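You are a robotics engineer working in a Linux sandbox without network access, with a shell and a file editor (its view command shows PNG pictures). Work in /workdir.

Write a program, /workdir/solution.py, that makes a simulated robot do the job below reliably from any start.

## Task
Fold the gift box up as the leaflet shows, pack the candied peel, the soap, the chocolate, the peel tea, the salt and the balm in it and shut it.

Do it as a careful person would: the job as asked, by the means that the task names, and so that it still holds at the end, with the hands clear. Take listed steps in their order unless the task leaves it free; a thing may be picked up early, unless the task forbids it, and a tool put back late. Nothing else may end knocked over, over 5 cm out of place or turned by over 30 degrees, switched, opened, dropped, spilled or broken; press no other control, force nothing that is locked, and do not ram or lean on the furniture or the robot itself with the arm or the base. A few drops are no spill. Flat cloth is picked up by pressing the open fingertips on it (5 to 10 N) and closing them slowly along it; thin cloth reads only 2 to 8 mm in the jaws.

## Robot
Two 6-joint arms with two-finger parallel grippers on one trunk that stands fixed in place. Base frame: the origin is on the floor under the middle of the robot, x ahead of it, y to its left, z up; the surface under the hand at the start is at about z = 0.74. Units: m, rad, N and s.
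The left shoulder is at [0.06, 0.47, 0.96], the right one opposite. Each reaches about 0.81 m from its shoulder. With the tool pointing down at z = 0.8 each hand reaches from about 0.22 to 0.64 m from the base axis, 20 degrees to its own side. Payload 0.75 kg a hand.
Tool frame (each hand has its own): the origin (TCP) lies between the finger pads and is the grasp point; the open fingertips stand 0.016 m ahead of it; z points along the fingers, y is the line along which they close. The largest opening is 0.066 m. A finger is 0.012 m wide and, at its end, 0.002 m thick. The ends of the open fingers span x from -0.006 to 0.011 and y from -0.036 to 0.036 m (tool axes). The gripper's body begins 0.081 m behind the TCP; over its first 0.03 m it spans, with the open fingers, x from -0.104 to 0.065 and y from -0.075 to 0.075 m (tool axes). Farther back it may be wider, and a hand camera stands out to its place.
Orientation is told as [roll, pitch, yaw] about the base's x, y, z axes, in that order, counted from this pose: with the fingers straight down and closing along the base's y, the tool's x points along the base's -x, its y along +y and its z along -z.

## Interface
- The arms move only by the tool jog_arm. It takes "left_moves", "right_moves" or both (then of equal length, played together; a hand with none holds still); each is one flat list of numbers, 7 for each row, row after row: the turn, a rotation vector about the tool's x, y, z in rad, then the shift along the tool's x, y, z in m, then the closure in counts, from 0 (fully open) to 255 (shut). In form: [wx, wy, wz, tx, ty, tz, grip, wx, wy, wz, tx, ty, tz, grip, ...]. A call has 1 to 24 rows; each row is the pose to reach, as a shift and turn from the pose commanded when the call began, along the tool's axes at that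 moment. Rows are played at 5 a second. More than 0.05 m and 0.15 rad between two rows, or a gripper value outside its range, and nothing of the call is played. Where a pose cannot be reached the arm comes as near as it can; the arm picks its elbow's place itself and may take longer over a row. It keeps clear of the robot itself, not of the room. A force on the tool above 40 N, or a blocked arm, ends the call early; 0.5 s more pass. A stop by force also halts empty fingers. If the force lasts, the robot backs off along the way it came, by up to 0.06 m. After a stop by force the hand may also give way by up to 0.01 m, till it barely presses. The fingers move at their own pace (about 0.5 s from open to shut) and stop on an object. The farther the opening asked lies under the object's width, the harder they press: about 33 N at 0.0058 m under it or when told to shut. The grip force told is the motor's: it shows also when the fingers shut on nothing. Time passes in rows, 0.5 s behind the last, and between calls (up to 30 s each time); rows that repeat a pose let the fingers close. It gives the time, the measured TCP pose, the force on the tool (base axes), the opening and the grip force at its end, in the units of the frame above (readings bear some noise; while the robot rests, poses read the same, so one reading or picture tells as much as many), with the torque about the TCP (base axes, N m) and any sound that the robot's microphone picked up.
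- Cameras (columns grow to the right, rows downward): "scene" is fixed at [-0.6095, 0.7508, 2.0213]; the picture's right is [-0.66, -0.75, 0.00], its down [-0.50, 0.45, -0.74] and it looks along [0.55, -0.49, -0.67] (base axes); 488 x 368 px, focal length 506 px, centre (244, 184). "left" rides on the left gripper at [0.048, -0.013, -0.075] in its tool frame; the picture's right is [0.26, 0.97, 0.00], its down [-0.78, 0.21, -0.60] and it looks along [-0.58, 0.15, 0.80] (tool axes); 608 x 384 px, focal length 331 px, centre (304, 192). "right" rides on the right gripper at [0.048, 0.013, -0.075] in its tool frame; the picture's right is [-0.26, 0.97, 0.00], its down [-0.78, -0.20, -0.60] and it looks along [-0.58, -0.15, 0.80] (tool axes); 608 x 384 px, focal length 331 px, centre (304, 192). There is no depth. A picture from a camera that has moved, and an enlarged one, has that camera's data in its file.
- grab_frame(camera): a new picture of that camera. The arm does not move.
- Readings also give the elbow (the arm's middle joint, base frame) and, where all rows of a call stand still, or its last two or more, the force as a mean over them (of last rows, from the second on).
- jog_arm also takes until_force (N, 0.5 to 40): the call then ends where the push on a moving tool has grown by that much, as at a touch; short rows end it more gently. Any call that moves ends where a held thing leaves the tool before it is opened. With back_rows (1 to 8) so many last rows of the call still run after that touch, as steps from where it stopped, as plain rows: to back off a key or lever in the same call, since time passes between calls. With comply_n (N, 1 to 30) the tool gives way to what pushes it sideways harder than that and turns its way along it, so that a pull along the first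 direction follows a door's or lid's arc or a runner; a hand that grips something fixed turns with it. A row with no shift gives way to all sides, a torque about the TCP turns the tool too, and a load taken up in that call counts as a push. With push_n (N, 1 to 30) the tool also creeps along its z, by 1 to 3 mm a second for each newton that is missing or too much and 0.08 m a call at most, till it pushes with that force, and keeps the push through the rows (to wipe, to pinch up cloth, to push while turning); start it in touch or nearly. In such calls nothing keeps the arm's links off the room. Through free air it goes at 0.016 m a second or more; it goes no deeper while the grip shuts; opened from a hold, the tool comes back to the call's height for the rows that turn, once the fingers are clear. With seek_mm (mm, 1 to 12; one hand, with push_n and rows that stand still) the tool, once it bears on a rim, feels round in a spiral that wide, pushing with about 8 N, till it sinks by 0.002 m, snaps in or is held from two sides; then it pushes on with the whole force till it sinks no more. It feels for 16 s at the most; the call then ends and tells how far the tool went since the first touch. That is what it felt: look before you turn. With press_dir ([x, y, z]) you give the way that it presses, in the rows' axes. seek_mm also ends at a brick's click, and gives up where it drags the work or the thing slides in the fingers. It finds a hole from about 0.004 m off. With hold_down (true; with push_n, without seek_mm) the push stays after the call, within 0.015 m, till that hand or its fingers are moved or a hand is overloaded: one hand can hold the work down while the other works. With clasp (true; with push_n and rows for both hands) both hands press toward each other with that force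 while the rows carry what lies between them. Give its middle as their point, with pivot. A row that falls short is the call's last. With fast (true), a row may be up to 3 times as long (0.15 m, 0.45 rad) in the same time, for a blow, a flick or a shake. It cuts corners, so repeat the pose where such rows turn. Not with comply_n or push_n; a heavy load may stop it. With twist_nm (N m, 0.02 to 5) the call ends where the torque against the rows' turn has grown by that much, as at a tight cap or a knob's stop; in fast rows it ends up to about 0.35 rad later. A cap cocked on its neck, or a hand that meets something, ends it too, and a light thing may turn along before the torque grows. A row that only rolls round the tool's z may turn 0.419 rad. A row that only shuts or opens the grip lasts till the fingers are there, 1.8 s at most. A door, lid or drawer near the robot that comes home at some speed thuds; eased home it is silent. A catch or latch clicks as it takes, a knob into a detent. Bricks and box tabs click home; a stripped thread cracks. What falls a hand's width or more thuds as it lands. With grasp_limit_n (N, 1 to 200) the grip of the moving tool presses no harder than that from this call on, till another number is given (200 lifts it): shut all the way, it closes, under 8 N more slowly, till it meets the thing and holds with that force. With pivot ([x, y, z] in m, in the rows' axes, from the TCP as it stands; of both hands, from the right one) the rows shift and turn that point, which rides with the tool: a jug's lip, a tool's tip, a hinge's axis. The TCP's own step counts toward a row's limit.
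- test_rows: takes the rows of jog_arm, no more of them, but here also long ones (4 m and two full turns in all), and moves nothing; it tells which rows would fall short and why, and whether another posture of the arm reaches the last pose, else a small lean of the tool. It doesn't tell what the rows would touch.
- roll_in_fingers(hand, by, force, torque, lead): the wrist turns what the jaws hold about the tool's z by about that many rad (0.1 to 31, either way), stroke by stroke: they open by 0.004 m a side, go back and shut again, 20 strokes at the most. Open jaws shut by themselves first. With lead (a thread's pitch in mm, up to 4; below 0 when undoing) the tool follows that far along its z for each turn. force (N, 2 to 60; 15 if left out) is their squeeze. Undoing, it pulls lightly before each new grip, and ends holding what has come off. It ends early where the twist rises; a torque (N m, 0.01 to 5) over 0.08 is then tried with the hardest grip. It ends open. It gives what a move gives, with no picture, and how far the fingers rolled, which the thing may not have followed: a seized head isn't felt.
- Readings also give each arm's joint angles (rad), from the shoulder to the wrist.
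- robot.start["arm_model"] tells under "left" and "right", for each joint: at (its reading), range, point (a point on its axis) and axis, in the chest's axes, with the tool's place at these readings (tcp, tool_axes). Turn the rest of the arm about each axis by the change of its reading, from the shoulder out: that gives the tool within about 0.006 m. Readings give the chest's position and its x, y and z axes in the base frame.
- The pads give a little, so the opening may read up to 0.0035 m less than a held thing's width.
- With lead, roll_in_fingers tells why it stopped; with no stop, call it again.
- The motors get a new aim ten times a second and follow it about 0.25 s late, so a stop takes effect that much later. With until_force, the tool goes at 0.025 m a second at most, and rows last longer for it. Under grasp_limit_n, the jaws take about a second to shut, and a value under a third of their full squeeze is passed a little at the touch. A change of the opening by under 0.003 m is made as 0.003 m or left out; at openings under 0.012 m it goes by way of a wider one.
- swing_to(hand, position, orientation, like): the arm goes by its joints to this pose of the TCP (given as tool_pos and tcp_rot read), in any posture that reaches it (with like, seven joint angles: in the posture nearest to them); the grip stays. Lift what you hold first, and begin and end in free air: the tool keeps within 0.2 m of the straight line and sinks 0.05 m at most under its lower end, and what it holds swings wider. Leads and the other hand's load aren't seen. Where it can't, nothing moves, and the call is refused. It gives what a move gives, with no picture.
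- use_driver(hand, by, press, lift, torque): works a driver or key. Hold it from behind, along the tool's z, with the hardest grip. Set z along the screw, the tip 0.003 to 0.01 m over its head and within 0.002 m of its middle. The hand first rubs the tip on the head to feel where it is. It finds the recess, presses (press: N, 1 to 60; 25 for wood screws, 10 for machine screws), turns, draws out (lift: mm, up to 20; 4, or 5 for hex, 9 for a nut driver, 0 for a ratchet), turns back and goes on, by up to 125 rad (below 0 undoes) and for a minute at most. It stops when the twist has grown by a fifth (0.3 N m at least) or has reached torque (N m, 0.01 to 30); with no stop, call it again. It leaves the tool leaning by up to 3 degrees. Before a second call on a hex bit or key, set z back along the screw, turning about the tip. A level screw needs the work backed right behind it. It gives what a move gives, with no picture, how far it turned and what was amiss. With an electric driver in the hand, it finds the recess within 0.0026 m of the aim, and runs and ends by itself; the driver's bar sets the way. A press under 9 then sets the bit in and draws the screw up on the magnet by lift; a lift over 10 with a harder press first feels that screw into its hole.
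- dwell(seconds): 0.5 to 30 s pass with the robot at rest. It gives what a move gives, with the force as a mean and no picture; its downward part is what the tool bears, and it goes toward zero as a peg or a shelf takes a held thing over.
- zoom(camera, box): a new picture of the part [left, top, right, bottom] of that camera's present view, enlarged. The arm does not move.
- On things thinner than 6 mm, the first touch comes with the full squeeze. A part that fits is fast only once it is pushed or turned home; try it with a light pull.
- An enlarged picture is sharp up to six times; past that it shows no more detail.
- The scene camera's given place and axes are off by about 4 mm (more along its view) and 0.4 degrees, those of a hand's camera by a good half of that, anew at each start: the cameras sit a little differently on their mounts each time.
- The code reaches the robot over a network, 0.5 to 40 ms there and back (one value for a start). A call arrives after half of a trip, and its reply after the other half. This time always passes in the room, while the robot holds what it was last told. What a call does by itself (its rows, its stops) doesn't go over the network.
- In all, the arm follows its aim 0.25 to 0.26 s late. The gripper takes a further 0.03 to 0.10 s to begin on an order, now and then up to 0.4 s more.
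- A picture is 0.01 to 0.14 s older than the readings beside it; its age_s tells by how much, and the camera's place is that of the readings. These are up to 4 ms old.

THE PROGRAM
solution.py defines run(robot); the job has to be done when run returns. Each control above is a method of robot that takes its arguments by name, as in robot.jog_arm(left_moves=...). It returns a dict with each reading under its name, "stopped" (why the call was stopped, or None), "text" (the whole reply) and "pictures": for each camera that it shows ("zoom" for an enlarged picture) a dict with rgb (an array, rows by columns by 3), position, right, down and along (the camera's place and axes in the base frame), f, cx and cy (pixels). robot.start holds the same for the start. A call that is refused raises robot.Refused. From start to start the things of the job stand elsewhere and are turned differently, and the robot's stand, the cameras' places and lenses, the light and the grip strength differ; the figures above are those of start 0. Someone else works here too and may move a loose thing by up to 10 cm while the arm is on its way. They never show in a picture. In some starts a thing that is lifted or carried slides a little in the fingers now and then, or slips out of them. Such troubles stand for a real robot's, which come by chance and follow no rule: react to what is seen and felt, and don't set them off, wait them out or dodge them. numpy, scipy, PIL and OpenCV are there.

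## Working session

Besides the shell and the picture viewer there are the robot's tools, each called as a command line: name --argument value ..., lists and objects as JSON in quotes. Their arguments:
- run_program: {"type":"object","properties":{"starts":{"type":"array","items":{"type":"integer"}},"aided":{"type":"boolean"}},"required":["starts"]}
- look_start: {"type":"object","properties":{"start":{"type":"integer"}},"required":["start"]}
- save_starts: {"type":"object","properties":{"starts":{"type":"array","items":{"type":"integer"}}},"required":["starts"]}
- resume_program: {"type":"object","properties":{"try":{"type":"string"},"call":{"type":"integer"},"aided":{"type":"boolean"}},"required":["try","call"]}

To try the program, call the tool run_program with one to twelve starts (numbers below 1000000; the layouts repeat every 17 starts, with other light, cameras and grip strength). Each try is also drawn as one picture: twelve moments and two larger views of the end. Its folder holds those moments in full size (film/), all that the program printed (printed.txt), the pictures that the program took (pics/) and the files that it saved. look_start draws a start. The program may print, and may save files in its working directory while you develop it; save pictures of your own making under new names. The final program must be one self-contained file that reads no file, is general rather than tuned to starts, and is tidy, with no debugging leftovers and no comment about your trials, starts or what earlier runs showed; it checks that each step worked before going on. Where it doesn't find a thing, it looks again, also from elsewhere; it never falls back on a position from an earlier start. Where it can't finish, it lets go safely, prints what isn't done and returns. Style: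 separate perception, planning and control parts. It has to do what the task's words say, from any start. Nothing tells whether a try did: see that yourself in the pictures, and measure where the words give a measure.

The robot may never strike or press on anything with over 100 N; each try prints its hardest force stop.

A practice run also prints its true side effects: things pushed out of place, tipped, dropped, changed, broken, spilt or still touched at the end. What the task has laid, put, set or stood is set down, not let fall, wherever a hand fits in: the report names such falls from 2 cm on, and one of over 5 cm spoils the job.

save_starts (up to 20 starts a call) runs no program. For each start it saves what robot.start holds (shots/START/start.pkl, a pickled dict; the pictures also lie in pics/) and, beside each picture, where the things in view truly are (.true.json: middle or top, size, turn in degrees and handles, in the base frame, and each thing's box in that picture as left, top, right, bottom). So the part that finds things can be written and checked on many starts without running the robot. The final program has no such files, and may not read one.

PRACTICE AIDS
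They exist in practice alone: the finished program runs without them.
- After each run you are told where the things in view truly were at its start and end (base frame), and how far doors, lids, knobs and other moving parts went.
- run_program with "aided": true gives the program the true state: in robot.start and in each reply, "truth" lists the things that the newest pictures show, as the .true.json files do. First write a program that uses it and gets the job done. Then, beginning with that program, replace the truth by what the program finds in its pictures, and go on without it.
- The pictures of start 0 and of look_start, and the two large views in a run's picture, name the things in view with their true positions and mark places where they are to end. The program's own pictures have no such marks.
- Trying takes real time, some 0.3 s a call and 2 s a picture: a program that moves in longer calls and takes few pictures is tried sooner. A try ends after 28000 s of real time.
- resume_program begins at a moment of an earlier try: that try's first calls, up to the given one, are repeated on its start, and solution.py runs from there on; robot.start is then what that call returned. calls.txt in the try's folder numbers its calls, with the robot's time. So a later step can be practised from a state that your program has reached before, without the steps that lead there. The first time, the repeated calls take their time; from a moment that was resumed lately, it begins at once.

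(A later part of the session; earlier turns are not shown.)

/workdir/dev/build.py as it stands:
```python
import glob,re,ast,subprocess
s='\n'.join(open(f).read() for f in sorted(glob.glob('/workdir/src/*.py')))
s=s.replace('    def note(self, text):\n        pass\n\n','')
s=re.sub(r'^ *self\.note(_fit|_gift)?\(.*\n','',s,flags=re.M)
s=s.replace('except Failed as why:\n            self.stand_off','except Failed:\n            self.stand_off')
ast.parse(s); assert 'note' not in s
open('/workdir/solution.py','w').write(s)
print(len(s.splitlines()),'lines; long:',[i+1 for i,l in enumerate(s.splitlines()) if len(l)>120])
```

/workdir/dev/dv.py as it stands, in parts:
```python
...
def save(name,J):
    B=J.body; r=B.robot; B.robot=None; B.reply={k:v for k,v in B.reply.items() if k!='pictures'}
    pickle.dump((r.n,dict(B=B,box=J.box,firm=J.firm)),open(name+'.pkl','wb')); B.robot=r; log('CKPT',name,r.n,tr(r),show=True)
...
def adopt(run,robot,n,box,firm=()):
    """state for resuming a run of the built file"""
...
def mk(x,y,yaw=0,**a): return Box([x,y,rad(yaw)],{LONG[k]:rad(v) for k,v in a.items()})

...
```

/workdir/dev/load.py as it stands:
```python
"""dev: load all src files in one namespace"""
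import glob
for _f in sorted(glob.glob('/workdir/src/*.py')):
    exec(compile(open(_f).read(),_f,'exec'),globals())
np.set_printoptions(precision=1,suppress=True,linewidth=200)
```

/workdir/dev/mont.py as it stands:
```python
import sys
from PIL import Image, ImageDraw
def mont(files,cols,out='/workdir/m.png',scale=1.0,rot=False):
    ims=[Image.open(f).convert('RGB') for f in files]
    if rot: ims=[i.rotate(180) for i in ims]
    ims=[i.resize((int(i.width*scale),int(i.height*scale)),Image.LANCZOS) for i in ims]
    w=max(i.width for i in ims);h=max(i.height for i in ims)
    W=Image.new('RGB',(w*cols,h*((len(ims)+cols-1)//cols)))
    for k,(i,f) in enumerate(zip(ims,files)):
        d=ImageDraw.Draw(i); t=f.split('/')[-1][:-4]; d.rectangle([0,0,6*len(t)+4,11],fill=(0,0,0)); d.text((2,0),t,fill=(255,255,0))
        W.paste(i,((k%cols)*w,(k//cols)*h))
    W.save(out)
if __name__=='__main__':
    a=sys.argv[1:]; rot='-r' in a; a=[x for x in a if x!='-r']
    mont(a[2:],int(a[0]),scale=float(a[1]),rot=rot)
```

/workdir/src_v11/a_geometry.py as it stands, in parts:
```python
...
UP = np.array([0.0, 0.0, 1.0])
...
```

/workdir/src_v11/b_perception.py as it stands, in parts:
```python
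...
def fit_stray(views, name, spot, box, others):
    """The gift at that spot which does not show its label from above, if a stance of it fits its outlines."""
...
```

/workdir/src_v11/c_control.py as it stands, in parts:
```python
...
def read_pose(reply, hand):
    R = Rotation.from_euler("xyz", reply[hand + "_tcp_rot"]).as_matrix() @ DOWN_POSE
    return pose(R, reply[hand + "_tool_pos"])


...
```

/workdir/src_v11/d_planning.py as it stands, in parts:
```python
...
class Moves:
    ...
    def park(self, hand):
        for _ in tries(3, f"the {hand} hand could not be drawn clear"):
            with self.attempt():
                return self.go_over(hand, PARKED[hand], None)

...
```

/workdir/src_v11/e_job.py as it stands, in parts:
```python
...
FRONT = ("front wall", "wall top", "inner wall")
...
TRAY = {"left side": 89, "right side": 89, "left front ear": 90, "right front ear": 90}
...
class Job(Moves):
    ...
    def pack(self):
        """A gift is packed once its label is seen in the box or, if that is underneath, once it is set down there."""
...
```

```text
truly, at the start (base frame, m): gift box middle [0.45, 0.056, 0.741], turned -10.0 degrees; candied peel middle [0.372, -0.277, 0.749], turned -108.0 degrees; gift box inside top [0.45, 0.058, 0.743], turned -10.0 degrees; soap middle [0.462, -0.286, 0.749], turned -101.0 degrees; chocolate middle [0.545, -0.204, 0.748], turned -91.0 degrees; peel tea middle [0.298, -0.327, 0.749], turned -92.0 degrees; salt middle [0.442, -0.394, 0.749], turned -105.0 degrees; balm middle [0.617, -0.294, 0.748], turned -106.0 degrees; gift box left front ear middle [0.309, -0.028, 0.741], turned to -0.0 degrees (shut 90.0, open 0.0); gift box front wall middle [0.431, -0.052, 0.741], turned to -0.0 degrees (shut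 90.0, open 0.0); gift box left side middle [0.328, 0.077, 0.741], turned to 0.0 degrees (shut 90.0, open 0.0); gift box wall top middle [0.426, -0.082, 0.741], turned to -0.0 degrees (shut 90.0, open 0.0); gift box inner wall middle [0.42, -0.112, 0.741], turned to -0.0 degrees (shut 90.0, open 0.0); gift box left back ear middle [0.347, 0.183, 0.741], turned to 0.0 degrees (shut 90.0, open 0.0); gift box right front ear middle [0.553, -0.072, 0.741], turned to -0.0 degrees (shut 90.0, open 0.0); gift box back wall middle [0.469, 0.164, 0.741], turned to -0.0 degrees (shut 90.0, open 0.0)
truly, at the end (base frame, m): gift box middle [0.362, -0.021, 0.741], turned 0.0 degrees; candied peel middle [0.418, -0.048, 0.752], turned -179.0 degrees; gift box inside top [0.362, -0.019, 0.743], turned 0.0 degrees; soap middle [0.305, -0.048, 0.752], turned -179.0 degrees; chocolate middle [0.362, 0.011, 0.751], turned -180.0 degrees; peel tea middle [0.419, 0.007, 0.752], turned -63.0 degrees; salt middle [0.305, 0.009, 0.752], turned -115.0 degrees; balm middle [0.364, -0.045, 0.751], turned -59.0 degrees; gift box wall top middle [0.362, -0.099, 0.797], turned to 87.4 degrees (shut 90.0, open 0.0); gift box front wall middle [0.362, -0.102, 0.769], turned to 89.5 degrees (shut 90.0, open 0.0); gift box inner wall middle [0.362, -0.095, 0.77], turned to 91.9 degrees (shut 90.0, open 0.0); gift box lid flap middle [0.362, -0.091, 0.769], turned to 86.0 degrees (shut 90.0, open 0.0); gift box back wall middle [0.362, 0.062, 0.769], turned to 87.8 degrees (shut 90.0, open 0.0); gift box left back ear middle [0.295, 0.058, 0.769], turned to 89.6 degrees (shut 90.0, open 0.0); gift box right back ear middle [0.429, 0.058, 0.769], turned to 89.6 degrees (shut 90.0, open 0.0); gift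 box lid middle [0.362, -0.014, 0.794], turned to 93.8 degrees (shut 90.0, open 0.0)
truly, parts that move: gift box left front ear turns from 90 (shut) to 0 (open) degrees: -0 at the start, -24.9 to 155.4 on the way, 89.6 at the end; gift box front wall turns from 90 (shut) to 0 (open) degrees: -0 at the start, -3.8 to 90.6 on the way, 89.5 at the end; gift box left side turns from 90 (shut) to 0 (open) degrees: 0 at the start, 0 to 146.7 on the way, 89.5 at the end; gift box wall top turns from 90 (shut) to 0 (open) degrees: -0 at the start, -0.2 to 88.9 on the way, 87.4 at the end; gift box inner wall turns from 90 (shut) to 0 (open) degrees: -0 at the start, -0 to 133.9 on the way, 91.9 at the end; gift box left back ear turns from 90 (shut) to 0 (open) degrees: 0 at the start, -25.2 to 155.1 on the way, 89.6 at the end; gift box right front ear turns from 90 (shut) to 0 (open) degrees: -0 at the start, -39.8 to 150.7 on the way, 89.6 at the end; gift box back wall turns from 90 (shut) to 0 (open) degrees: -0 at the start, -0.7 to 90.5 on the way, 87.8 at the end
The box is folded, packed and shut.

start 7038: the program ran to its end; ended at 1680 s after 1068 calls; force stops 0; side effects: none; picture: runs/128_start7038/film.png
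truly, at the start (base frame, m): gift box middle [0.389, 0.055, 0.741], turned 5.0 degrees; candied peel middle [0.307, -0.25, 0.749], turned -78.0 degrees; gift box inside top [0.389, 0.056, 0.743], turned 5.0 degrees; soap middle [0.458, -0.26, 0.749], turned -114.0 degrees; chocolate middle [0.572, -0.211, 0.748], turned -71.0 degrees; peel tea middle [0.346, -0.36, 0.749], turned -88.0 degrees; salt middle [0.421, -0.405, 0.749], turned -118.0 degrees; balm middle [0.502, -0.364, 0.748], turned -120.0 degrees; gift box left side middle [0.265, 0.044, 0.741], turned to -0.0 degrees (shut 90.0, open 0.0); gift box left front ear middle [0.274, -0.063, 0.741], turned to -0.0 degrees (shut 90.0, open 0.0); gift box left back ear middle [0.256, 0.151, 0.741], turned to 0.0 degrees (shut 90.0, open 0.0); gift box front wall middle [0.398, -0.054, 0.741], turned to -0.0 degrees (shut 90.0, open 0.0); gift box wall top middle [0.401, -0.085, 0.741], turned to -0.0 degrees (shut 90.0, open 0.0); gift box back wall middle [0.38, 0.163, 0.741], turned to -0.0 degrees (shut 90.0, open 0.0); gift box inner wall middle [0.403, -0.115, 0.741], turned to -0.0 degrees (shut 90.0, open 0.0); gift box right side middle [0.512, 0.065, 0.741], turned to 0.0 degrees (shut 90.0, open 0.0)
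truly, at the end (base frame, m): gift box middle [0.361, -0.019, 0.741], turned 0.0 degrees; candied peel middle [0.419, -0.045, 0.752], turned -180.0 degrees; gift box inside top [0.361, -0.017, 0.743], turned 0.0 degrees; soap middle [0.304, -0.047, 0.752], turned -180.0 degrees; chocolate middle [0.364, 0.014, 0.751], turned 1.0 degrees; peel tea middle [0.419, 0.014, 0.752], turned -49.0 degrees; salt middle [0.306, 0.009, 0.752], turned -156.0 degrees; balm middle [0.362, -0.043, 0.751], turned -134.0 degrees; gift box wall top middle [0.361, -0.097, 0.797], turned to 88.3 degrees (shut 90.0, open 0.0); gift box front wall middle [0.361, -0.1, 0.769], turned to 89.5 degrees (shut 90.0, open 0.0); gift box inner wall middle [0.361, -0.093, 0.77], turned to 90.9 degrees (shut 90.0, open 0.0); gift box lid flap middle [0.361, -0.089, 0.769], turned to 86.1 degrees (shut 90.0, open 0.0); gift box back wall middle [0.361, 0.064, 0.769], turned to 87.8 degrees (shut 90.0, open 0.0); gift box left back ear middle [0.293, 0.06, 0.769], turned to 89.6 degrees (shut 90.0, open 0.0); gift box right back ear middle [0.428, 0.06, 0.769], turned to 89.6 degrees (shut 90.0, open 0.0); gift box lid middle [0.361, -0.011, 0.794], turned to 93.7 degrees (shut 90.0, open 0.0)
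truly, parts that move: gift box left side turns from 90 (shut) to 0 (open) degrees: -0 at the start, -0 to 147.6 on the way, 89.5 at the end; gift box left front ear turns from 90 (shut) to 0 (open) degrees: -0 at the start, -27.8 to 155.4 on the way, 89.6 at the end; gift box left back ear turns from 90 (shut) to 0 (open) degrees: 0 at the start, -27.8 to 155.5 on the way, 89.6 at the end; gift box front wall turns from 90 (shut) to 0 (open) degrees: -0 at the start, -4.2 to 90.6 on the way, 89.5 at the end; gift box wall top turns from 90 (shut) to 0 (open) degrees: -0 at the start, -0.3 to 89.8 on the way, 88.3 at the end; gift box back wall turns from 90 (shut) to 0 (open) degrees: -0 at the start, -0.5 to 90.5 on the way, 87.8 at the end; gift box inner wall turns from 90 (shut) to 0 (open) degrees: -0 at the start, -0 to 131.2 on the way, 90.9 at the end; gift box right side turns from 90 (shut) to 0 (open) degrees: 0 at the start, 0 to 151.5 on the way, 89.2 at the end
The box is folded, packed and shut.

start 7039: the program ran to its end; ended at 1712 s after 1089 calls; force stops 0; side effects: none; picture: runs/128_start7039/film.png
truly, at the start (base frame, m): gift box middle [0.421, 0.021, 0.741], turned 11.0 degrees; candied peel middle [0.346, -0.233, 0.749], turned -97.0 degrees; gift box inside top [0.421, 0.022, 0.743], turned 11.0 degrees; soap middle [0.449, -0.249, 0.749], turned -114.0 degrees; chocolate middle [0.554, -0.25, 0.748], turned -62.0 degrees; peel tea middle [0.351, -0.367, 0.749], turned -64.0 degrees; salt middle [0.451, -0.364, 0.749], turned -63.0 degrees; balm middle [0.546, -0.335, 0.748], turned -86.0 degrees; gift box left side middle [0.299, -0.003, 0.741], turned to 0.0 degrees (shut 90.0, open 0.0); gift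 box left back ear middle [0.279, 0.103, 0.741], turned to 0.0 degrees (shut 90.0, open 0.0); gift box left front ear middle [0.32, -0.109, 0.741], turned to -0.0 degrees (shut 90.0, open 0.0); gift box back wall middle [0.4, 0.128, 0.741], turned to -0.0 degrees (shut 90.0, open 0.0); gift box front wall middle [0.442, -0.087, 0.741], turned to -0.0 degrees (shut 90.0, open 0.0); gift box wall top middle [0.448, -0.117, 0.741], turned to -0.0 degrees (shut 90.0, open 0.0); gift box left lid wing middle [0.269, 0.212, 0.741], turned to 0.0 degrees (shut 90.0, open 0.0); gift box inner wall middle [0.453, -0.147, 0.741], turned to -0.0 degrees (shut 90.0, open 0.0)
truly, at the end (base frame, m): gift box middle [0.358, -0.032, 0.741], turned -2.0 degrees; candied peel middle [0.416, -0.059, 0.752], turned -180.0 degrees; gift box inside top [0.358, -0.03, 0.743], turned -2.0 degrees; soap middle [0.3, -0.058, 0.752], turned 179.0 degrees; chocolate middle [0.359, 0.002, 0.751], turned -1.0 degrees; peel tea middle [0.418, -0.002, 0.752], turned -115.0 degrees; salt middle [0.305, 0.0, 0.752], turned -80.0 degrees; balm middle [0.362, -0.054, 0.751], turned -134.0 degrees; gift box wall top middle [0.355, -0.11, 0.796], turned to 92.0 degrees (shut 90.0, open 0.0); gift box front wall middle [0.355, -0.113, 0.769], turned to 89.5 degrees (shut 90.0, open 0.0); gift box inner wall middle [0.355, -0.106, 0.769], turned to 87.3 degrees (shut 90.0, open 0.0); gift box back wall middle [0.36, 0.051, 0.769], turned to 87.8 degrees (shut 90.0, open 0.0); gift box left back ear middle [0.293, 0.049, 0.769], turned to 89.5 degrees (shut 90.0, open 0.0); gift box right back ear middle [0.427, 0.045, 0.769], turned to 89.5 degrees (shut 90.0, open 0.0); gift box lid middle [0.358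, -0.025, 0.795], turned to 93.5 degrees (shut 90.0, open 0.0); gift box left side middle [0.261, -0.029, 0.769], turned to 89.7 degrees (shut 90.0, open 0.0)
truly, parts that move: gift box left side turns from 90 (shut) to 0 (open) degrees: 0 at the start, 0 to 148.2 on the way, 89.7 at the end; gift box left back ear turns from 90 (shut) to 0 (open) degrees: 0 at the start, -28 to 155 on the way, 89.5 at the end; gift box left front ear turns from 90 (shut) to 0 (open) degrees: -0 at the start, -27.8 to 155.1 on the way, 89.6 at the end; gift box back wall turns from 90 (shut) to 0 (open) degrees: -0 at the start, -0.5 to 90.5 on the way, 87.8 at the end; gift box front wall turns from 90 (shut) to 0 (open) degrees: -0 at the start, -1.4 to 90.5 on the way, 89.5 at the end; gift box wall top turns from 90 (shut) to 0 (open) degrees: -0 at the start, -0.2 to 93.9 on the way, 92 at the end; gift box left lid wing turns from 90 (shut) to 0 (open) degrees: 0 at the start, 0 to 157.4 on the way, 92.1 at the end; gift box inner wall turns from 90 (shut) to 0 (open) degrees: -0 at the start, -0 to 132.2 on the way, 87.3 at the end
The box is folded, packed and shut.
```

```bash
cd /workdir && python3 dev/mont.py 4 0.6 $(for s in 7026 7031; do ls runs/128_start$s/pics/*.png | sort -V | tail -4; done)
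```

```text
(no output)
```

View /workdir/m.png

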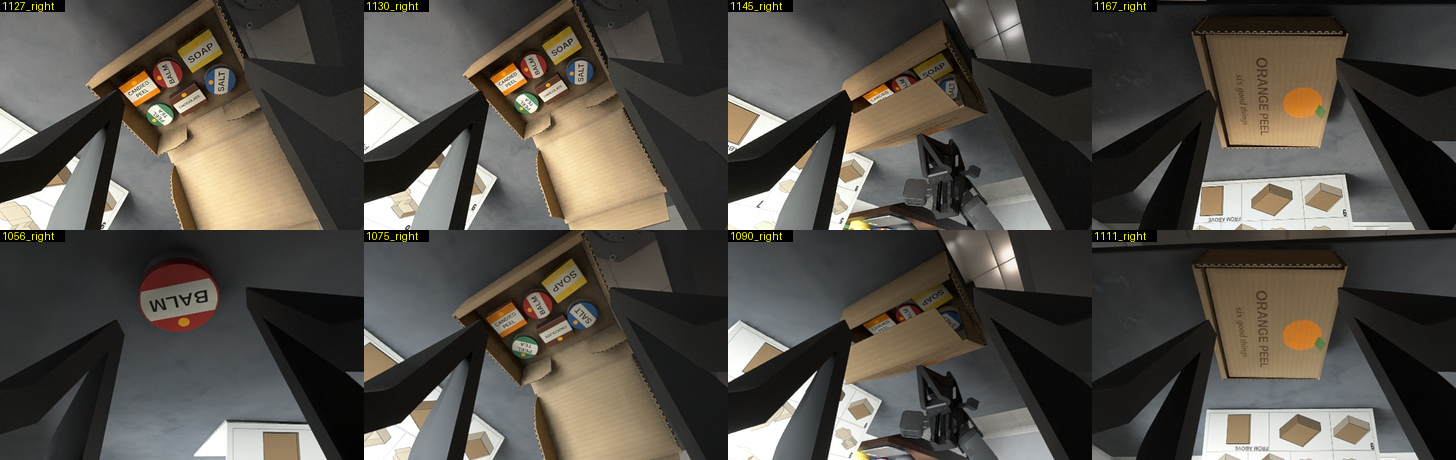

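```bash
cd /workdir && ls runs/128_start7033; head -c 1500 runs/128_start7033/calls.txt; echo; for d in runs/128_start*; do echo $d $(grep -ciE 'thud|slip|left the|leaves|stopp' $d/calls.txt) $(ls $d/pics/*.png | wc -l); done; grep -hiE 'thud|slip|left the|leaves|stopp' runs/128_start*/calls.txt | cut -c1-220 | head -20
```

```text
calls.txt
film
film.png
pics
printed.txt
solution.py
1 2.4 s swing_to
2 3.2 s swing_to
3 5.8 s jog_arm
4 6.8 s dwell
5 6.9 s grab_frame
6 12.3 s jog_arm
7 13.3 s dwell
8 13.3 s grab_frame
9 15.6 s jog_arm
10 16.6 s dwell
11 16.7 s grab_frame
12 20.2 s jog_arm
13 21.3 s dwell
14 21.3 s grab_frame
15 25.3 s jog_arm
16 26.3 s dwell
17 26.3 s grab_frame
18 27.9 s jog_arm
19 28.9 s dwell
20 28.9 s grab_frame
21 34.3 s jog_arm
22 36.7 s jog_arm
23 37.7 s dwell
24 37.7 s grab_frame
25 40.3 s jog_arm
26 43.3 s jog_arm
27 44.3 s dwell
28 44.4 s grab_frame
29 49.7 s jog_arm
30 51.1 s jog_arm
31 52.1 s dwell
32 52.1 s grab_frame
33 57.7 s jog_arm
34 59.5 s jog_arm
35 60.5 s dwell
36 60.5 s grab_frame
37 62.7 s jog_arm
38 63.7 s dwell
39 63.8 s grab_frame
40 68.2 s jog_arm
41 69.2 s dwell
42 69.2 s grab_frame
43 74.6 s jog_arm
44 76.4 s jog_arm
45 77.4 s dwell
46 77.4 s grab_frame
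47 79.6 s jog_arm
48 80.6 s dwell
49 80.6 s grab_frame
50 85.8 s jog_arm
51 96.3 s jog_arm
52 98.7 s jog_arm
53 100.0 s jog_arm
54 101.5 s jog_arm
55 103.3 s jog_arm
56 104.2 s jog_arm
57 105.2 s jog_arm
58 105.9 s jog_arm
59 107.1 s jog_arm
60 108.8 s jog_arm
61 111.4 s jog_arm
62 112.4 s dwell
63 112.4 s grab_frame
64 113.8 s jog_arm
65 114.8 s dwell
66 114.9 s grab_frame
67 116.1 s jog_arm
68 117.6 s jog_arm
69 118.5 s jog_arm
70 120.1 s jog_arm
71 120.8 s jog_arm
72 121.6 s jog_arm
73 122.3 s jog_arm
74 123.1 s jog_arm
75 124.2 s jog_arm
76 125.2 s jog_arm
77 125.9 s jog_arm
78 126.8 s jog_arm
79 127.5 s jog_arm
80 128.2 s jog_arm
81 129.0 s jog_arm
82 129.9 
runs/128_start7026 0 89
runs/128_start7029 0 79
runs/128_start7030 0 104
runs/128_start7031 0 79
runs/128_start7032 0 85
runs/128_start7033 0 113
runs/128_start7034 0 90
runs/128_start7035 0 78
runs/128_start7036 0 78
runs/128_start7037 0 92
runs/128_start7038 0 78
runs/128_start7039 0 91
```

```bash
cd /workdir && python3 dev/mont.py 10 0.3 $(ls runs/128_start7033/pics/*.png | sort -V | tail -n +18)
```

```text
(no output)
```

View /workdir/m.png

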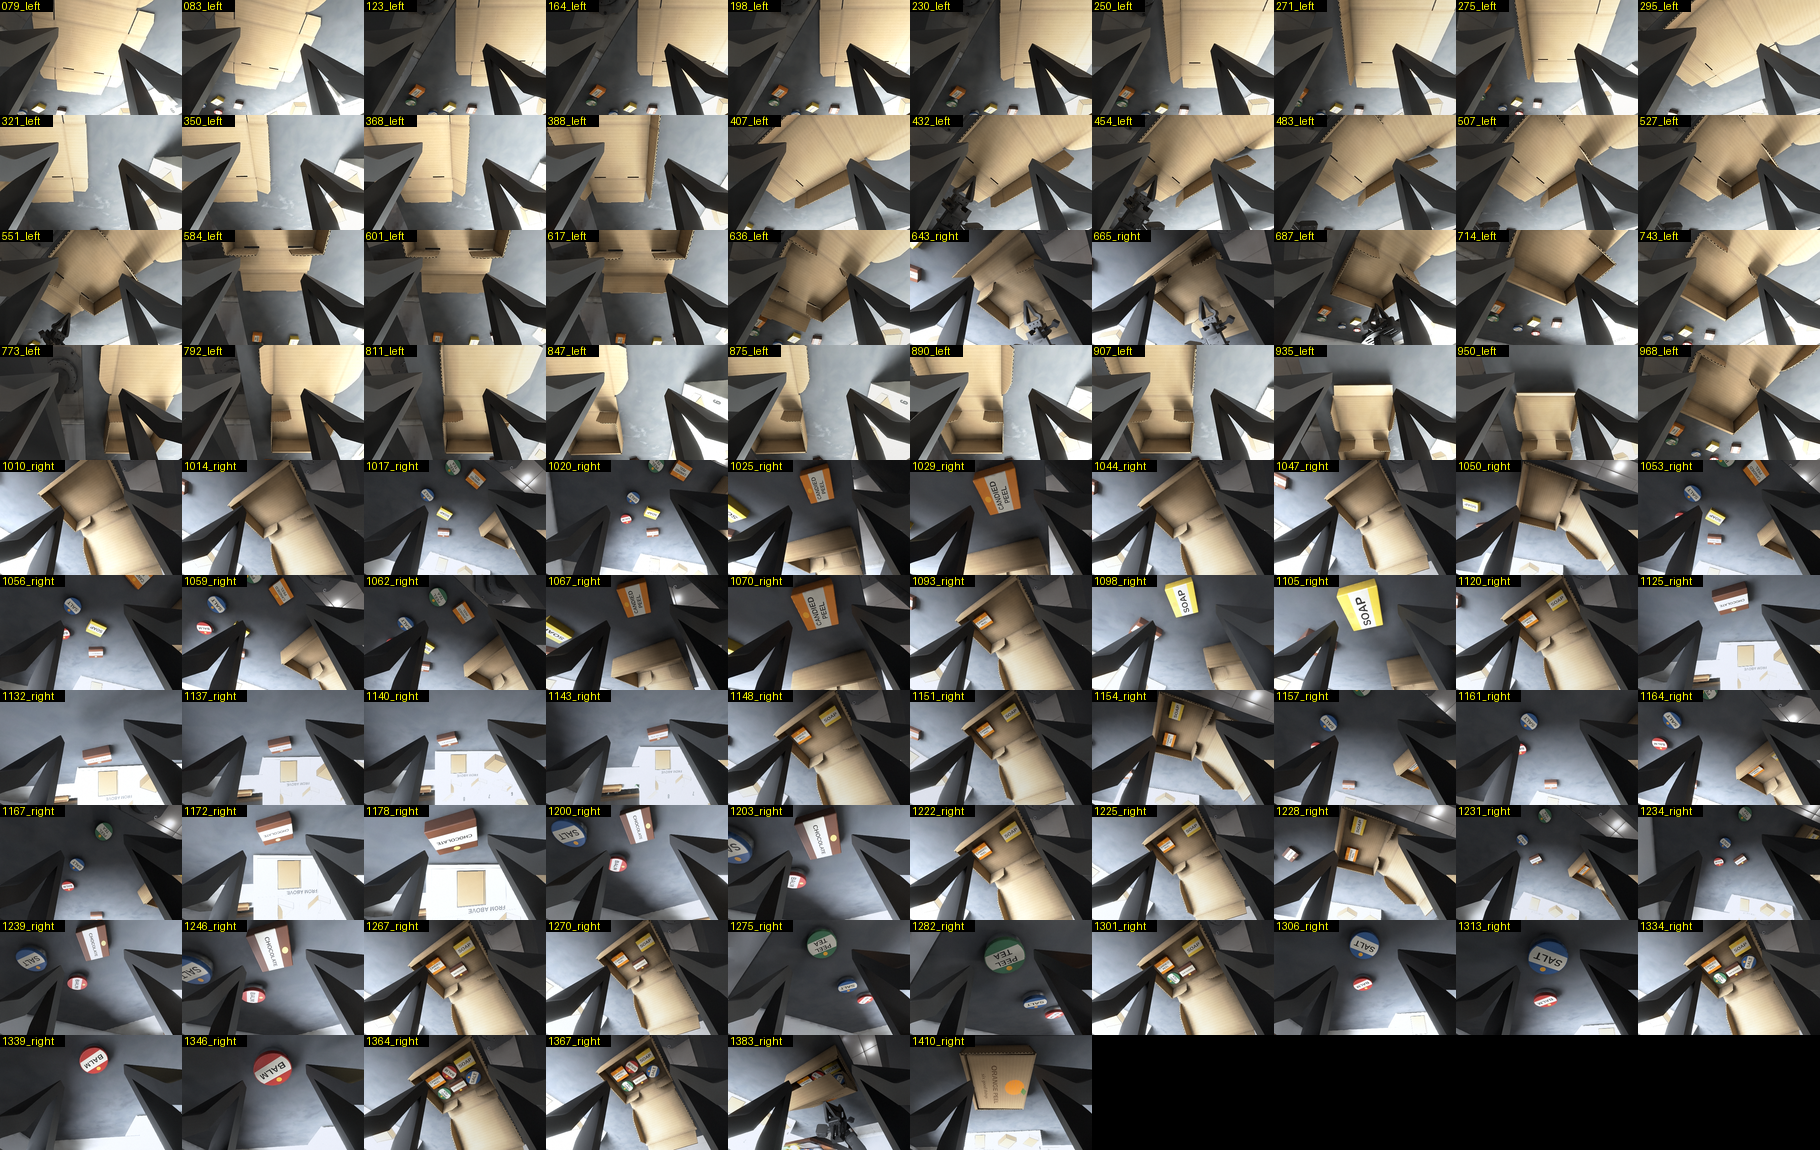

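```bash
cd /workdir && cat dev/use.sh; cat dev/dv.py; cat dev/lg.sh; ls runs/127_start7026; cat runs/127_start7026/solution.py | tail -40
```

```text
#!/bin/bash
# use.sh "<args of stages after robot>"
cat > /workdir/solution.py <<F
import sys; sys.path.insert(0,'/workdir/dev')
from dv import *
def run(robot):
    stages(robot,$1)
F
from load import *
import pickle,os,json
from PIL import Image
class Rec:
    """counts calls, keeps last truth"""
    keep=False
    def __init__(s,robot): s._r=robot; s.n=0; s.start=robot.start; s.Refused=robot.Refused; s.truth=robot.start.get('truth'); s.log=[]
    def __getattr__(s,k):
        f=getattr(s._r,k)
        def g(**kw):
            s.n+=1; r=f(**kw)
            if r.get('truth'):
                new={t['name']:t for t in r['truth']}
                if s.keep and s.truth: new={**{t['name']:t for t in s.truth},**new}
                s.truth=list(new.values())
            if r.get('stopped'): log('  STOP',s.n,r['stopped'][:90],show='left the tool' not in r['stopped'])
            for key in r:
                if k in ('jog_arm','swing_to') and not re.match(r'(clock|left_|right_|chest|heard|stopped|stops so|truth|text|pictures|\w+ joints allow)',key): log('  TEXT',s.n,key[:40],str(r[key])[:150],show=True)
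            if r.get('heard'): log('  SOUND',s.n,r['heard'],show=True)
            return r
        return g
SHORT={'right side':'RS','left side':'LS','right back ear':'RBE','left back ear':'LBE','right front ear':'RFE','left front ear':'LFE','front wall':'FW','wall top':'WT','inner wall':'IW','back wall':'BW','lid':'LID','right lid wing':'RW','left lid wing':'LW','lid flap':'FLAP'}
LONG={v:k for k,v in SHORT.items()}
def tr(robot,allp=False):
    if not robot.truth: return ''
    d={t['name']:t for t in robot.truth}; b=d.get('gift box')
    o=f"box {b['centre']} y{b['yaw']:.0f} t{b['tilt']} " if b else ''
    return o+' '.join(f"{SHORT[n]}={d['gift box '+n]['now']:g}" for n in SHORT if 'gift box '+n in d and (allp or abs(d['gift box '+n]['now'])>0.6))
def ckpt(name,robot,state):
    import copy
    B=state['B']; r=B.robot; B.robot=None; rep=B.reply; B.reply={k:v for k,v in rep.items() if k!='pictures'}
    pickle.dump((robot.n,state),open(name+'.pkl','wb')); B.robot=r; print('CKPT',name,robot.n)
def resume(path,robot):
    n,state=pickle.load(open('/workdir/runs/'+path+'.pkl','rb')); robot.n=n; state['B'].robot=robot
    for a in state['B'].arms.values(): a.__dict__.setdefault('adrift',False); a.__dict__.setdefault('cast',0.0); a.__dict__.setdefault('wanted',a.ordered)
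    return state
def snap(robot,P,half=0.1):
    c=pickle.load(open('/workdir/dev/scene_cam.pkl','rb')) if 'pictures' not in robot.start or 'scene' not in robot.start['pictures'] else robot.start['pictures']['scene']
    q=np.asarray(P)-c['position']; d=q@c['along']; u=c['cx']+c['f']*q@c['right']/d; v=c['cy']+c['f']*q@c['down']/d; w=c['f']*half/d
    robot.zoom(camera='scene',box=[int(max(u-w,0)),int(max(v-.75*w,0)),int(min(u+w,488)),int(min(v+.75*w,368))])
def setcam(i):
    c=pickle.load(open(f'/workdir/shots/{i}/start.pkl','rb'))['pictures']['scene']; pickle.dump(c,open('/workdir/dev/scene_cam.pkl','wb'))

def overlay(view,box,name=None):
    im=view.rgb.copy(); im[view.hidden>0]=im[view.hidden>0]//2+np.uint8([0,0,60])
    for n,F in box.frames().items():
        Q=in_front(apply(inverse(view.camera)@F,OUTLINES[n]))
        if len(Q)>2: cv2.polylines(im,[np.round(np.clip(view.pixels(Q),-3e4,3e4)*16).astype(np.int32)],True,(0,255,0),1,cv2.LINE_AA,4)
    if name: Image.fromarray(im).save(name+'.png')
    return im
def bs(box): return f"({box.place[0]*1000:.1f},{box.place[1]*1000:.1f},{np.degrees(box.place[2]):.1f}) "+' '.join(f"{SHORT[n]}={np.degrees(a):.0f}" for n,a in box.angles.items() if abs(a)>0.02)
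LOG=[]
def log(*a,show=False):
    t=' '.join(map(str,a)); open('log.txt','a').write(t+'\n')
    if t.startswith('FAILED'): print(t)
class DevJob(Job):
    verbose=False; watch=None; both=False; show=False
    def note(s,text):
        r=s.body.robot
        if text.startswith(' '):
            A=' '.join(f"{h[0].upper()} w={a.width*1000:.1f} sq={a.squeeze:.0f} F={np.linalg.norm(a.force):.0f} e={(a.tool[:3,3]-a.goal[:3,3])*1000}" for h,a in s.arms.items() if a.tool[2,3]<0.93)
            t=''
            if s.verbose:
                r.grab_frame(camera=s.watch or 'scene')
                if s.both: r.keep=True; [r.grab_frame(camera=c) for c in ('left','right','scene') if c!=(s.watch or 'scene')]; r.keep=False
                t=tr(r)
            log(f"[{r.n}] {text}: {A} | {t}",show=s.show); return
        log(f"[{r.n}] {text}: {bs(s.box)} sh={getattr(s,'sh',0):.2f} | {tr(r)}",show=s.show or 'MISS' in text)
    def note_fit(s,v,box,ag):
        r=s.body.robot; s.sh=ag.share; overlay(v,box,f'ov{r.n:04d}')
        if s.sh<0.75: log(f'[{r.n}] POOR FIT {s.sh:.2f} {bs(box)}',show=True)
    def note_gift(s,gift,seen):
        r=s.body.robot; T={t['name']:t for t in r.truth or []}; t=T.get(gift.name)
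        log(f"[{r.n}] glance {gift.name} far={gift.foot[:2]*1000} near={seen.foot[:2]*1000 if seen else None} true={t and t['centre']}")
_look=Body.look
def _saving_look(s,hand):
    v=_look(s,hand); r=s.robot
    if isinstance(r,Rec) and r.n>50: pickle.dump(dict(view=v.__dict__|dict(warmth=None,tint=None,hidden=v.hidden>0),truth=r.truth),open(f'view{r.n:04d}.pkl','wb'))
    return v
Body.look=_saving_look
def load_view(path):
    d=pickle.load(open(path,'rb')); v=View.__new__(View); v.__dict__.update(d['view']); v.hidden=v.hidden.astype(np.float32)
    v.balance(getattr(v,'cast',0.0))
    return v,d['truth']
def save(name,J):
    B=J.body; r=B.robot; B.robot=None; B.reply={k:v for k,v in B.reply.items() if k!='pictures'}
    pickle.dump((r.n,dict(B=B,box=J.box,firm=J.firm)),open(name+'.pkl','wb')); B.robot=r; log('CKPT',name,r.n,tr(r),show=True)
def again(path,robot):
    robot=Rec(robot); S=resume(path,robot); S['B'].__dict__.setdefault('clicks',0); J=DevJob(S['B']); J.box=S['box']; J.firm=S.get('firm',()); return J
STAGES=['get_bearings','fold_sides','square_sides','fold_ears','fold_front','crease_lid','raise_back_wall','pack','shut']
def stages(robot,after=None,last='shut',**opts):
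    J=again(after,robot) if after else DevJob(Body(Rec(robot))); J.__dict__.update(opts)
    first=STAGES.index(after.split('/')[1])+1 if after else 0
    try:
        for n in STAGES[first:STAGES.index(last)+1]:
            if 'loud' in opts: J.verbose=n in opts['loud']
            getattr(J,n)(); save(n,J)
    except (Failed,robot.Refused) as why: log('FAILED',J.body.robot.n,why,show=True)
    return J

_play=Body.play
def _watched_play(s,plan):
    ok=_play(s,plan); r=s.robot
    if isinstance(r,Rec):
        for h in plan:
            a=s.arms[h]; d=a.q-a.aim
            open('track.txt','a').write(f"{r.n} {h[0]} q={np.round(a.aim,2).tolist()} d={np.round(d*1000).astype(int).tolist()} e={np.round((a.tool[:3,3]-a.goal[:3,3])*1000,1).tolist()} F={np.round(a.force).astype(int).tolist()} push={np.round(a.push).astype(int).tolist()} w={a.width*1000:.1f} | \n")
    return ok
Body.play=_watched_play

def load_pic(png):
    d=json.load(open(png[:-4]+'.json')); d={k:(np.array(v) if isinstance(v,list) else v) for k,v in d.items()}; d['rgb']=np.array(Image.open(png).convert('RGB')); return d
def adopt(run,robot,n,box,firm=()):
    """state for resuming a run of the built file"""
    import glob
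    robot=Rec(robot); robot.n=n; r=dict(robot.dwell(seconds=0.5)); r['pictures']={h:robot.grab_frame(camera=h)['pictures'][h] for h in HANDS}; robot.start=r
    J=DevJob(Body(robot)); f=f'/workdir/runs/{run}/cal.pkl'
    if os.path.exists(f): cal=pickle.load(open(f,'rb'))
    else:
        fs=sorted(glob.glob(f'/workdir/runs/{run}/pics/*.png'),key=lambda f:int(os.path.basename(f).split('_')[0])); fs=[x for x in fs if not os.path.basename(x).startswith('000')][:14]
        views=[]; cal={}
        for h in HANDS:
            a=J.arms[h]; vs=[View(load_pic(x),h,a.told_mount,OPEN,a.errors) for x in fs if h in os.path.basename(x)]
            cal[h]=colour_cast(vs); [v.balance(cal[h]) for v in vs]; views+=vs
        cal['e']={h:e.values for h,e in calibrate_on_blank(views)[0].items()}
        with suppress(OSError): pickle.dump(cal,open(f,'wb'))
    for h in HANDS: J.arms[h].cast=cal[h]; J.arms[h].errors=ArmErrors(h,cal['e'][h]); J.arms[h].grip=J.arms[h].width if J.arms[h].width>0.002 else 0.0; J.arms[h].lift=0.0022
    J.box=box; J.firm=firm; return J
def mk(x,y,yaw=0,**a): return Box([x,y,rad(yaw)],{LONG[k]:rad(v) for k,v in a.items()})

_take=Arm.take
def _take_more(s,reply):
    _take(s,reply); s.force=np.array(reply[s.hand+'_ft_force']); s.squeeze=reply[s.hand+'_gripper_force']
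Arm.take=_take_more
#!/bin/bash
# lg.sh [run dir pattern] : compact log
d=$(ls -d /workdir/runs/${1:-*} | tail -1); sed -E 's/ +/ /g; s/\[ /[/g; s/ \]/]/g; s/box \[([0-9.]+), ([-0-9.]+), [0-9.]+\]/@\1,\2/' $d/log.txt | { if [ -n "$2" ]; then sed -E "s/ ($2)=[-0-9.]+//g"; else cat; fi; } | cut -c1-230
calls.txt
edge.pkl
film
film.png
log.txt
ov0902.png
ov1013.png
ov1036.png
ov1069.png
ov1094.png
ov1130.png
ov1164.png
ov1193.png
pack.pkl
pics
printed.txt
solution.py
track.txt
view0902.pkl
view0905.pkl
view0908.pkl
view0911.pkl
view0914.pkl
view0917.pkl
view0920.pkl
view0923.pkl
view0926.pkl
view0929.pkl
view0932.pkl
view0935.pkl
view0938.pkl
view0941.pkl
view0944.pkl
view0947.pkl
view0950.pkl
view0953.pkl
view0956.pkl
view0983.pkl
view0986.pkl
view0992.pkl
view0997.pkl
view1013.pkl
view1018.pkl
view1021.pkl
view1036.pkl
view1041.pkl
view1048.pkl
view1069.pkl
view1074.pkl
view1078.pkl
view1094.pkl
view1097.pkl
view1100.pkl
view1103.pkl
view1106.pkl
view1111.pkl
view1118.pkl
view1130.pkl
view1133.pkl
view1138.pkl
view1142.pkl
view1147.pkl
view1152.pkl
view1164.pkl
view1167.pkl
view1172.pkl
view1175.pkl
view1193.pkl
import sys; sys.path.insert(0,'/workdir/dev')
from dv import *
def run(robot):
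    box=mk(0.361,-0.013,0,LS=89,RS=89,LFE=90,RFE=90,LBE=88,RBE=88,FW=90,WT=88,IW=92,BW=43,LID=10,LW=91,RW=92,FLAP=59)
    robot.jog_arm(right_moves=[0.0]*6+[255.0])
    R=read_pose(robot.start,'right')[:3,:3]; up=R.T@UP
    robot.jog_arm(right_moves=[float(v) for k in range(1,5) for v in (0,0,0,*(up*0.025*k),255)])
    J=adopt('124_start7026',robot,892,box,(*FRONT,*TRAY)); r=J.body.robot
    J.park('right'); save('edge',J)
    J.pack(); save('pack',J); print(J.missing)
```

```bash
cd /workdir && cat dev/load.py; cat > solution.py <<'F'
import sys; sys.path.insert(0,'/workdir/dev')
from dv import *
import load
_ls=label_side
fit_stray.__globals__['label_side']=lambda *a:-_ls(*a)
def run(robot):
    box=mk(0.361,-0.013,0,LS=89,RS=89,LFE=90,RFE=90,LBE=88,RBE=88,FW=90,WT=88,IW=92,BW=43,LID=10,LW=91,RW=92,FLAP=59)
    robot.jog_arm(right_moves=[0.0]*6+[255.0])
    R=read_pose(robot.start,'right')[:3,:3]; up=R.T@UP
    robot.jog_arm(right_moves=[float(v) for k in range(1,5) for v in (0,0,0,*(up*0.025*k),255)])
    J=adopt('124_start7026',robot,892,box,(*FRONT,*TRAY)); r=J.body.robot
    J.park('right'); save('edge',J)
    J.pack(); save('pack',J); print(J.missing)
F
```

```text
"""dev: load all src files in one namespace"""
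import glob
for _f in sorted(glob.glob('/workdir/src/*.py')):
    exec(compile(open(_f).read(),_f,'exec'),globals())
np.set_printoptions(precision=1,suppress=True,linewidth=200)
```

resume_program --try "124_start7026" --call 892 --aided true

```text
start 7026: the program ran to its end; ended at 1819 s after 280 calls; force stops 0; side effects: none; picture: runs/129_start7026/film.png
truly, at the start (base frame, m): gift box middle [0.437, 0.055, 0.741], turned -17.0 degrees; candied peel middle [0.417, -0.326, 0.749], turned -83.0 degrees; gift box inside top [0.437, 0.056, 0.743], turned -17.0 degrees; soap middle [0.416, -0.241, 0.749], turned -87.0 degrees; chocolate middle [0.527, -0.213, 0.748], turned -124.0 degrees; salt middle [0.482, -0.343, 0.749], turned -89.0 degrees; balm middle [0.474, -0.428, 0.748], turned -95.0 degrees; gift box left front ear middle [0.286, -0.011, 0.741], turned to -0.0 degrees (shut 90.0, open 0.0); gift box left side middle [0.318, 0.092, 0.741], turned to 0.0 degrees (shut 90.0, open 0.0); gift box front wall middle [0.404, -0.049, 0.741], turned to -0.0 degrees (shut 90.0, open 0.0); gift box wall top middle [0.395, -0.079, 0.741], turned to -0.0 degrees (shut 90.0, open 0.0); gift box inner wall middle [0.386, -0.108, 0.741], turned to -0.0 degrees (shut 90.0, open 0.0); gift box left back ear middle [0.351, 0.195, 0.741], turned to 0.0 degrees (shut 90.0, open 0.0); gift box right front ear middle [0.523, -0.085, 0.741], turned to -0.0 degrees (shut 90.0, open 0.0); gift box back wall middle [0.469, 0.159, 0.741], turned to -0.0 degrees (shut 90.0, open 0.0); gift box right side middle [0.555, 0.018, 0.741], turned to 0.0 degrees (shut 90.0, open 0.0)
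truly, at the end (base frame, m): gift box middle [0.36, -0.011, 0.741], turned 0.0 degrees; candied peel middle [0.419, -0.036, 0.752], turned -180.0 degrees; gift box inside top [0.36, -0.009, 0.743], turned 0.0 degrees; soap middle [0.306, -0.039, 0.752], turned -179.0 degrees; chocolate middle [0.37, 0.021, 0.751], turned -180.0 degrees; peel tea middle [0.422, 0.021, 0.752], turned -81.0 degrees; salt middle [0.306, 0.018, 0.752], turned -105.0 degrees; balm middle [0.363, -0.035, 0.751], turned -100.0 degrees; gift box lid flap middle [0.36, 0.203, 0.917], turned to 59.2 degrees (shut 90.0, open 0.0); gift box left lid wing middle [0.269, 0.147, 0.852], turned to 91.6 degrees (shut 90.0, open 0.0); gift box wall top middle [0.36, -0.089, 0.796], turned to 91.5 degrees (shut 90.0, open 0.0); gift box left side middle [0.264, -0.011, 0.769], turned to 89.4 degrees (shut 90.0, open 0.0); gift box lid middle [0.36, 0.161, 0.836], turned to 9.8 degrees (shut 90.0, open 0.0); gift box left front ear middle [0.293, -0.089, 0.769], turned to 89.6 degrees (shut 90.0, open 0.0); gift box left back ear middle [0.293, 0.069, 0.769], turned to 85.8 degrees (shut 90.0, open 0.0); gift box inner wall middle [0.36, -0.086, 0.769], turned to 87.8 degrees (shut 90.0, open 0.0)
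truly, parts that move: gift box left front ear turns from 90 (shut) to 0 (open) degrees: -0 at the start, -0 to 89.6 on the way, 89.6 at the end; gift box left side turns from 90 (shut) to 0 (open) degrees: 0 at the start, 0 to 89.6 on the way, 89.4 at the end; gift box front wall turns from 90 (shut) to 0 (open) degrees: -0 at the start, -0 to 89.5 on the way, 89.5 at the end; gift box wall top turns from 90 (shut) to 0 (open) degrees: -0 at the start, -0 to 91.5 on the way, 91.5 at the end; gift box inner wall turns from 90 (shut) to 0 (open) degrees: -0 at the start, -0 to 87.8 on the way, 87.8 at the end; gift box left back ear turns from 90 (shut) to 0 (open) degrees: 0 at the start, 0 to 90 on the way, 85.8 at the end; gift box right front ear turns from 90 (shut) to 0 (open) degrees: -0 at the start, -0 to -0 on the way, -0 at the end; gift box back wall turns from 90 (shut) to 0 (open) degrees: -0 at the start, -0 to 42.8 on the way, 40.5 at the end
[]
```

```bash
cd /workdir && python3 dev/build.py; dev/lg.sh '129*' 'LS|RS|LFE|RFE|LBE|RBE|FW|WT|IW|BW|LID|LW|RW|FLAP'
```

```text
2208 lines; long: []
CKPT edge 897 @0.361,-0.013 y0 t0
[902] packed []: (360.9,-19.8,-0.1) sh=0.94 | @0.361,-0.013 y0 t0
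[956] examined candied peel [0.4 -0.3 0.7] Gift(name='candied peel', foot=array([0.4, -0.3, 0.7]), along=array([-1., -0., -0.]), stance=1): (360.9,-19.8,-0.1) sh=0.94 | @0.361,-0.013 y0 t0
[956] fetch [-1. -0. -0.] 0 42 [0.4 -0.4 0.7] [-0.8 0.6 0.]: (360.9,-19.8,-0.1) sh=0.94 | @0.361,-0.013 y0 t0
[963] picked: R w=51.5 sq=5 F=4 e=[-3.4 -0.9 -2.3] | 
[968] down: R w=51.5 sq=6 F=11 e=[1.1 -0.5 2.9] | 
[977] examined candied peel [0.4 -0.4 0.7] Gift(name='candied peel', foot=array([0.4, -0.4, 0.7]), along=array([0.6, 0.8, 0.]), stance=2): (360.9,-19.8,-0.1) sh=0.94 | @0.361,-0.013 y0 t0
[986] picked: R w=41.3 sq=6 F=1 e=[0.7 0.7 -0.2] | 
[993] down: R w=41.3 sq=6 F=7 e=[-1.6 2.6 1.5] | 
[1001] glance soap far=[412.3 -249.7] near=[411. -248.7] true=[0.416, -0.241, 0.749]
[1004] glance soap far=[411. -248.7] near=[411.3 -250.1] true=[0.416, -0.241, 0.749]
[1008] picked: R w=39.8 sq=6 F=3 e=[-0.9 1.2 -1.3] | 
[1012] down: R w=39.8 sq=5 F=4 e=[-0.8 -0.2 0.2] | 
[1018] packed [('soap', [-52.0, -23.0])]: (360.9,-20.6,0.1) sh=0.94 | @0.361,-0.014 y1 t0
[1021] packed [('soap', [-52.0, -22.0])]: (360.9,-20.6,0.1) sh=0.94 | @0.361,-0.014 y1 t0
[1024] packed [('soap', [-53.0, -22.0])]: (360.9,-20.6,0.1) sh=0.94 | @0.361,-0.014 y1 t0
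[1029] glance chocolate far=[522.4 -221.5] near=[520.8 -223.4] true=[0.527, -0.213, 0.748]
[1032] glance chocolate far=[520.8 -223.4] near=[521.2 -221.9] true=[0.527, -0.213, 0.748]
[1038] picked: R w=41.7 sq=5 F=6 e=[-2.3 0.3 -2.8] | 
[1047] down: R w=41.7 sq=5 F=3 e=[1.4 0.2 2.2] | 
[1053] packed [('choc', [10.0, 33.0]), ('soap', [-53.0, -22.0])]: (361.0,-20.1,0.2) sh=0.93 | @0.361,-0.013 y1 t0
[1056] packed [('choc', [10.0, 33.0]), ('soap', [-54.0, -23.0])]: (361.0,-20.1,0.2) sh=0.93 | @0.361,-0.013 y1 t0
[1059] packed [('choc', [10.0, 34.0]), ('soap', [-53.0, -22.0])]: (361.0,-20.1,0.2) sh=0.93 | @0.361,-0.013 y1 t0
[1064] glance peel tea far=[298.1 -331.7] near=[297.8 -330.8] true=[0.304, -0.327, 0.749]
[1071] glance peel tea far=[297.8 -330.8] near=[297.6 -330.7] true=[0.304, -0.327, 0.749]
[1074] picked: R w=45.2 sq=4 F=4 e=[-1.3 0.3 -1.3] | 
[1083] down: R w=45.2 sq=4 F=11 e=[0.7 2.6 6.3] | 
[1089] packed [('choc', [10.0, 33.0]), ('soap', [-53.0, -22.0]), ('peel', [59.0, 32.0])]: (361.1,-19.3,0.4) sh=0.93 | @0.361,-0.013 y1 t0
[1092] packed [('soap', [-52.0, -22.0]), ('choc', [10.0, 33.0]), ('peel', [60.0, 32.0])]: (361.1,-19.3,0.4) sh=0.93 | @0.361,-0.013 y1 t0
[1095] packed [('choc', [10.0, 34.0]), ('peel', [59.0, 32.0]), ('soap', [-53.0, -23.0])]: (361.1,-19.3,0.4) sh=0.93 | @0.361,-0.013 y1 t0
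[1100] glance salt far=[475.2 -350.3] near=[474.9 -350.] true=[0.482, -0.343, 0.749]
[1104] glance salt far=[474.9 -350.] near=None true=[0.482, -0.343, 0.749]
[1109] glance salt far=[474.9 -350.] near=[475. -349.8] true=[0.482, -0.343, 0.749]
[1113] glance salt far=[475. -349.8] near=None true=[0.482, -0.343, 0.749]
[1119] picked: R w=45.2 sq=6 F=2 e=[-1.8 -0.4 -2.1] | 
[1124] down: R w=45.2 sq=5 F=5 e=[-2.8 1.1 0.4] | 
[1130] packed [('salt', [-55.0, 29.0]), ('choc', [10.0, 33.0]), ('peel', [60.0, 32.0]), ('soap', [-54.0, -26.0])]: (360.1,-17.6,-0.5) sh=0.95 | @0.36,-0.011 y0 t0
[1133] packed [('salt', [-55.0, 29.0]), ('choc', [10.0, 33.0]), ('peel', [60.0, 32.0]), ('soap', [-53.0, -26.0])]: (360.1,-17.6,-0.5) sh=0.95 | @0.36,-0.011 y0 t0
[1136] packed [('salt', [-55.0, 30.0]), ('choc', [10.0, 34.0]), ('peel', [60.0, 32.0]), ('soap', [-52.0, -24.0])]: (360.1,-17.6,-0.5) sh=0.95 | @0.36,-0.011 y0 t0
[1141] glance balm far=[463.5 -434.7] near=[464.6 -434.7] true=[0.474, -0.428, 0.748]
[1145] glance balm far=[464.6 -434.7] near=[464.4 -434.7] true=[0.474, -0.428, 0.748]
[1149] picked: R w=43.3 sq=4 F=3 e=[1.7 -0.5 0.3] | 
[1158] down: R w=43.3 sq=5 F=3 e=[-2.3 0.4 -0.3] | 
[1164] packed [('salt', [-55.0, 29.0]), ('choc', [10.0, 33.0]), ('balm', [1.0, -24.0]), ('peel', [60.0, 32.0]), ('soap', [-53.0, -25.0])]: (360.4,-17.4,-0.6) sh=0.93 | @0.36,-0.011 y0 t0
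[1167] packed [('salt', [-55.0, 29.0]), ('choc', [10.0, 33.0]), ('balm', [1.0, -24.0]), ('peel', [60.0, 31.0]), ('soap', [-54.0, -27.0])]: (360.4,-17.4,-0.6) sh=0.93 | @0.36,-0.011 y0 t0
[1170] packed [('salt', [-56.0, 30.0]), ('balm', [0.0, -23.0]), ('peel', [60.0, 32.0]), ('choc', [10.0, 34.0]), ('soap', [-52.0, -24.0])]: (360.4,-17.4,-0.6) sh=0.93 | @0.36,-0.011 y0 t0
CKPT pack 1170 @0.36,-0.011 y0 t0
```

```bash
cd /workdir && cmp solution.py dev/final_v11.py && echo same
```

```text
same
```

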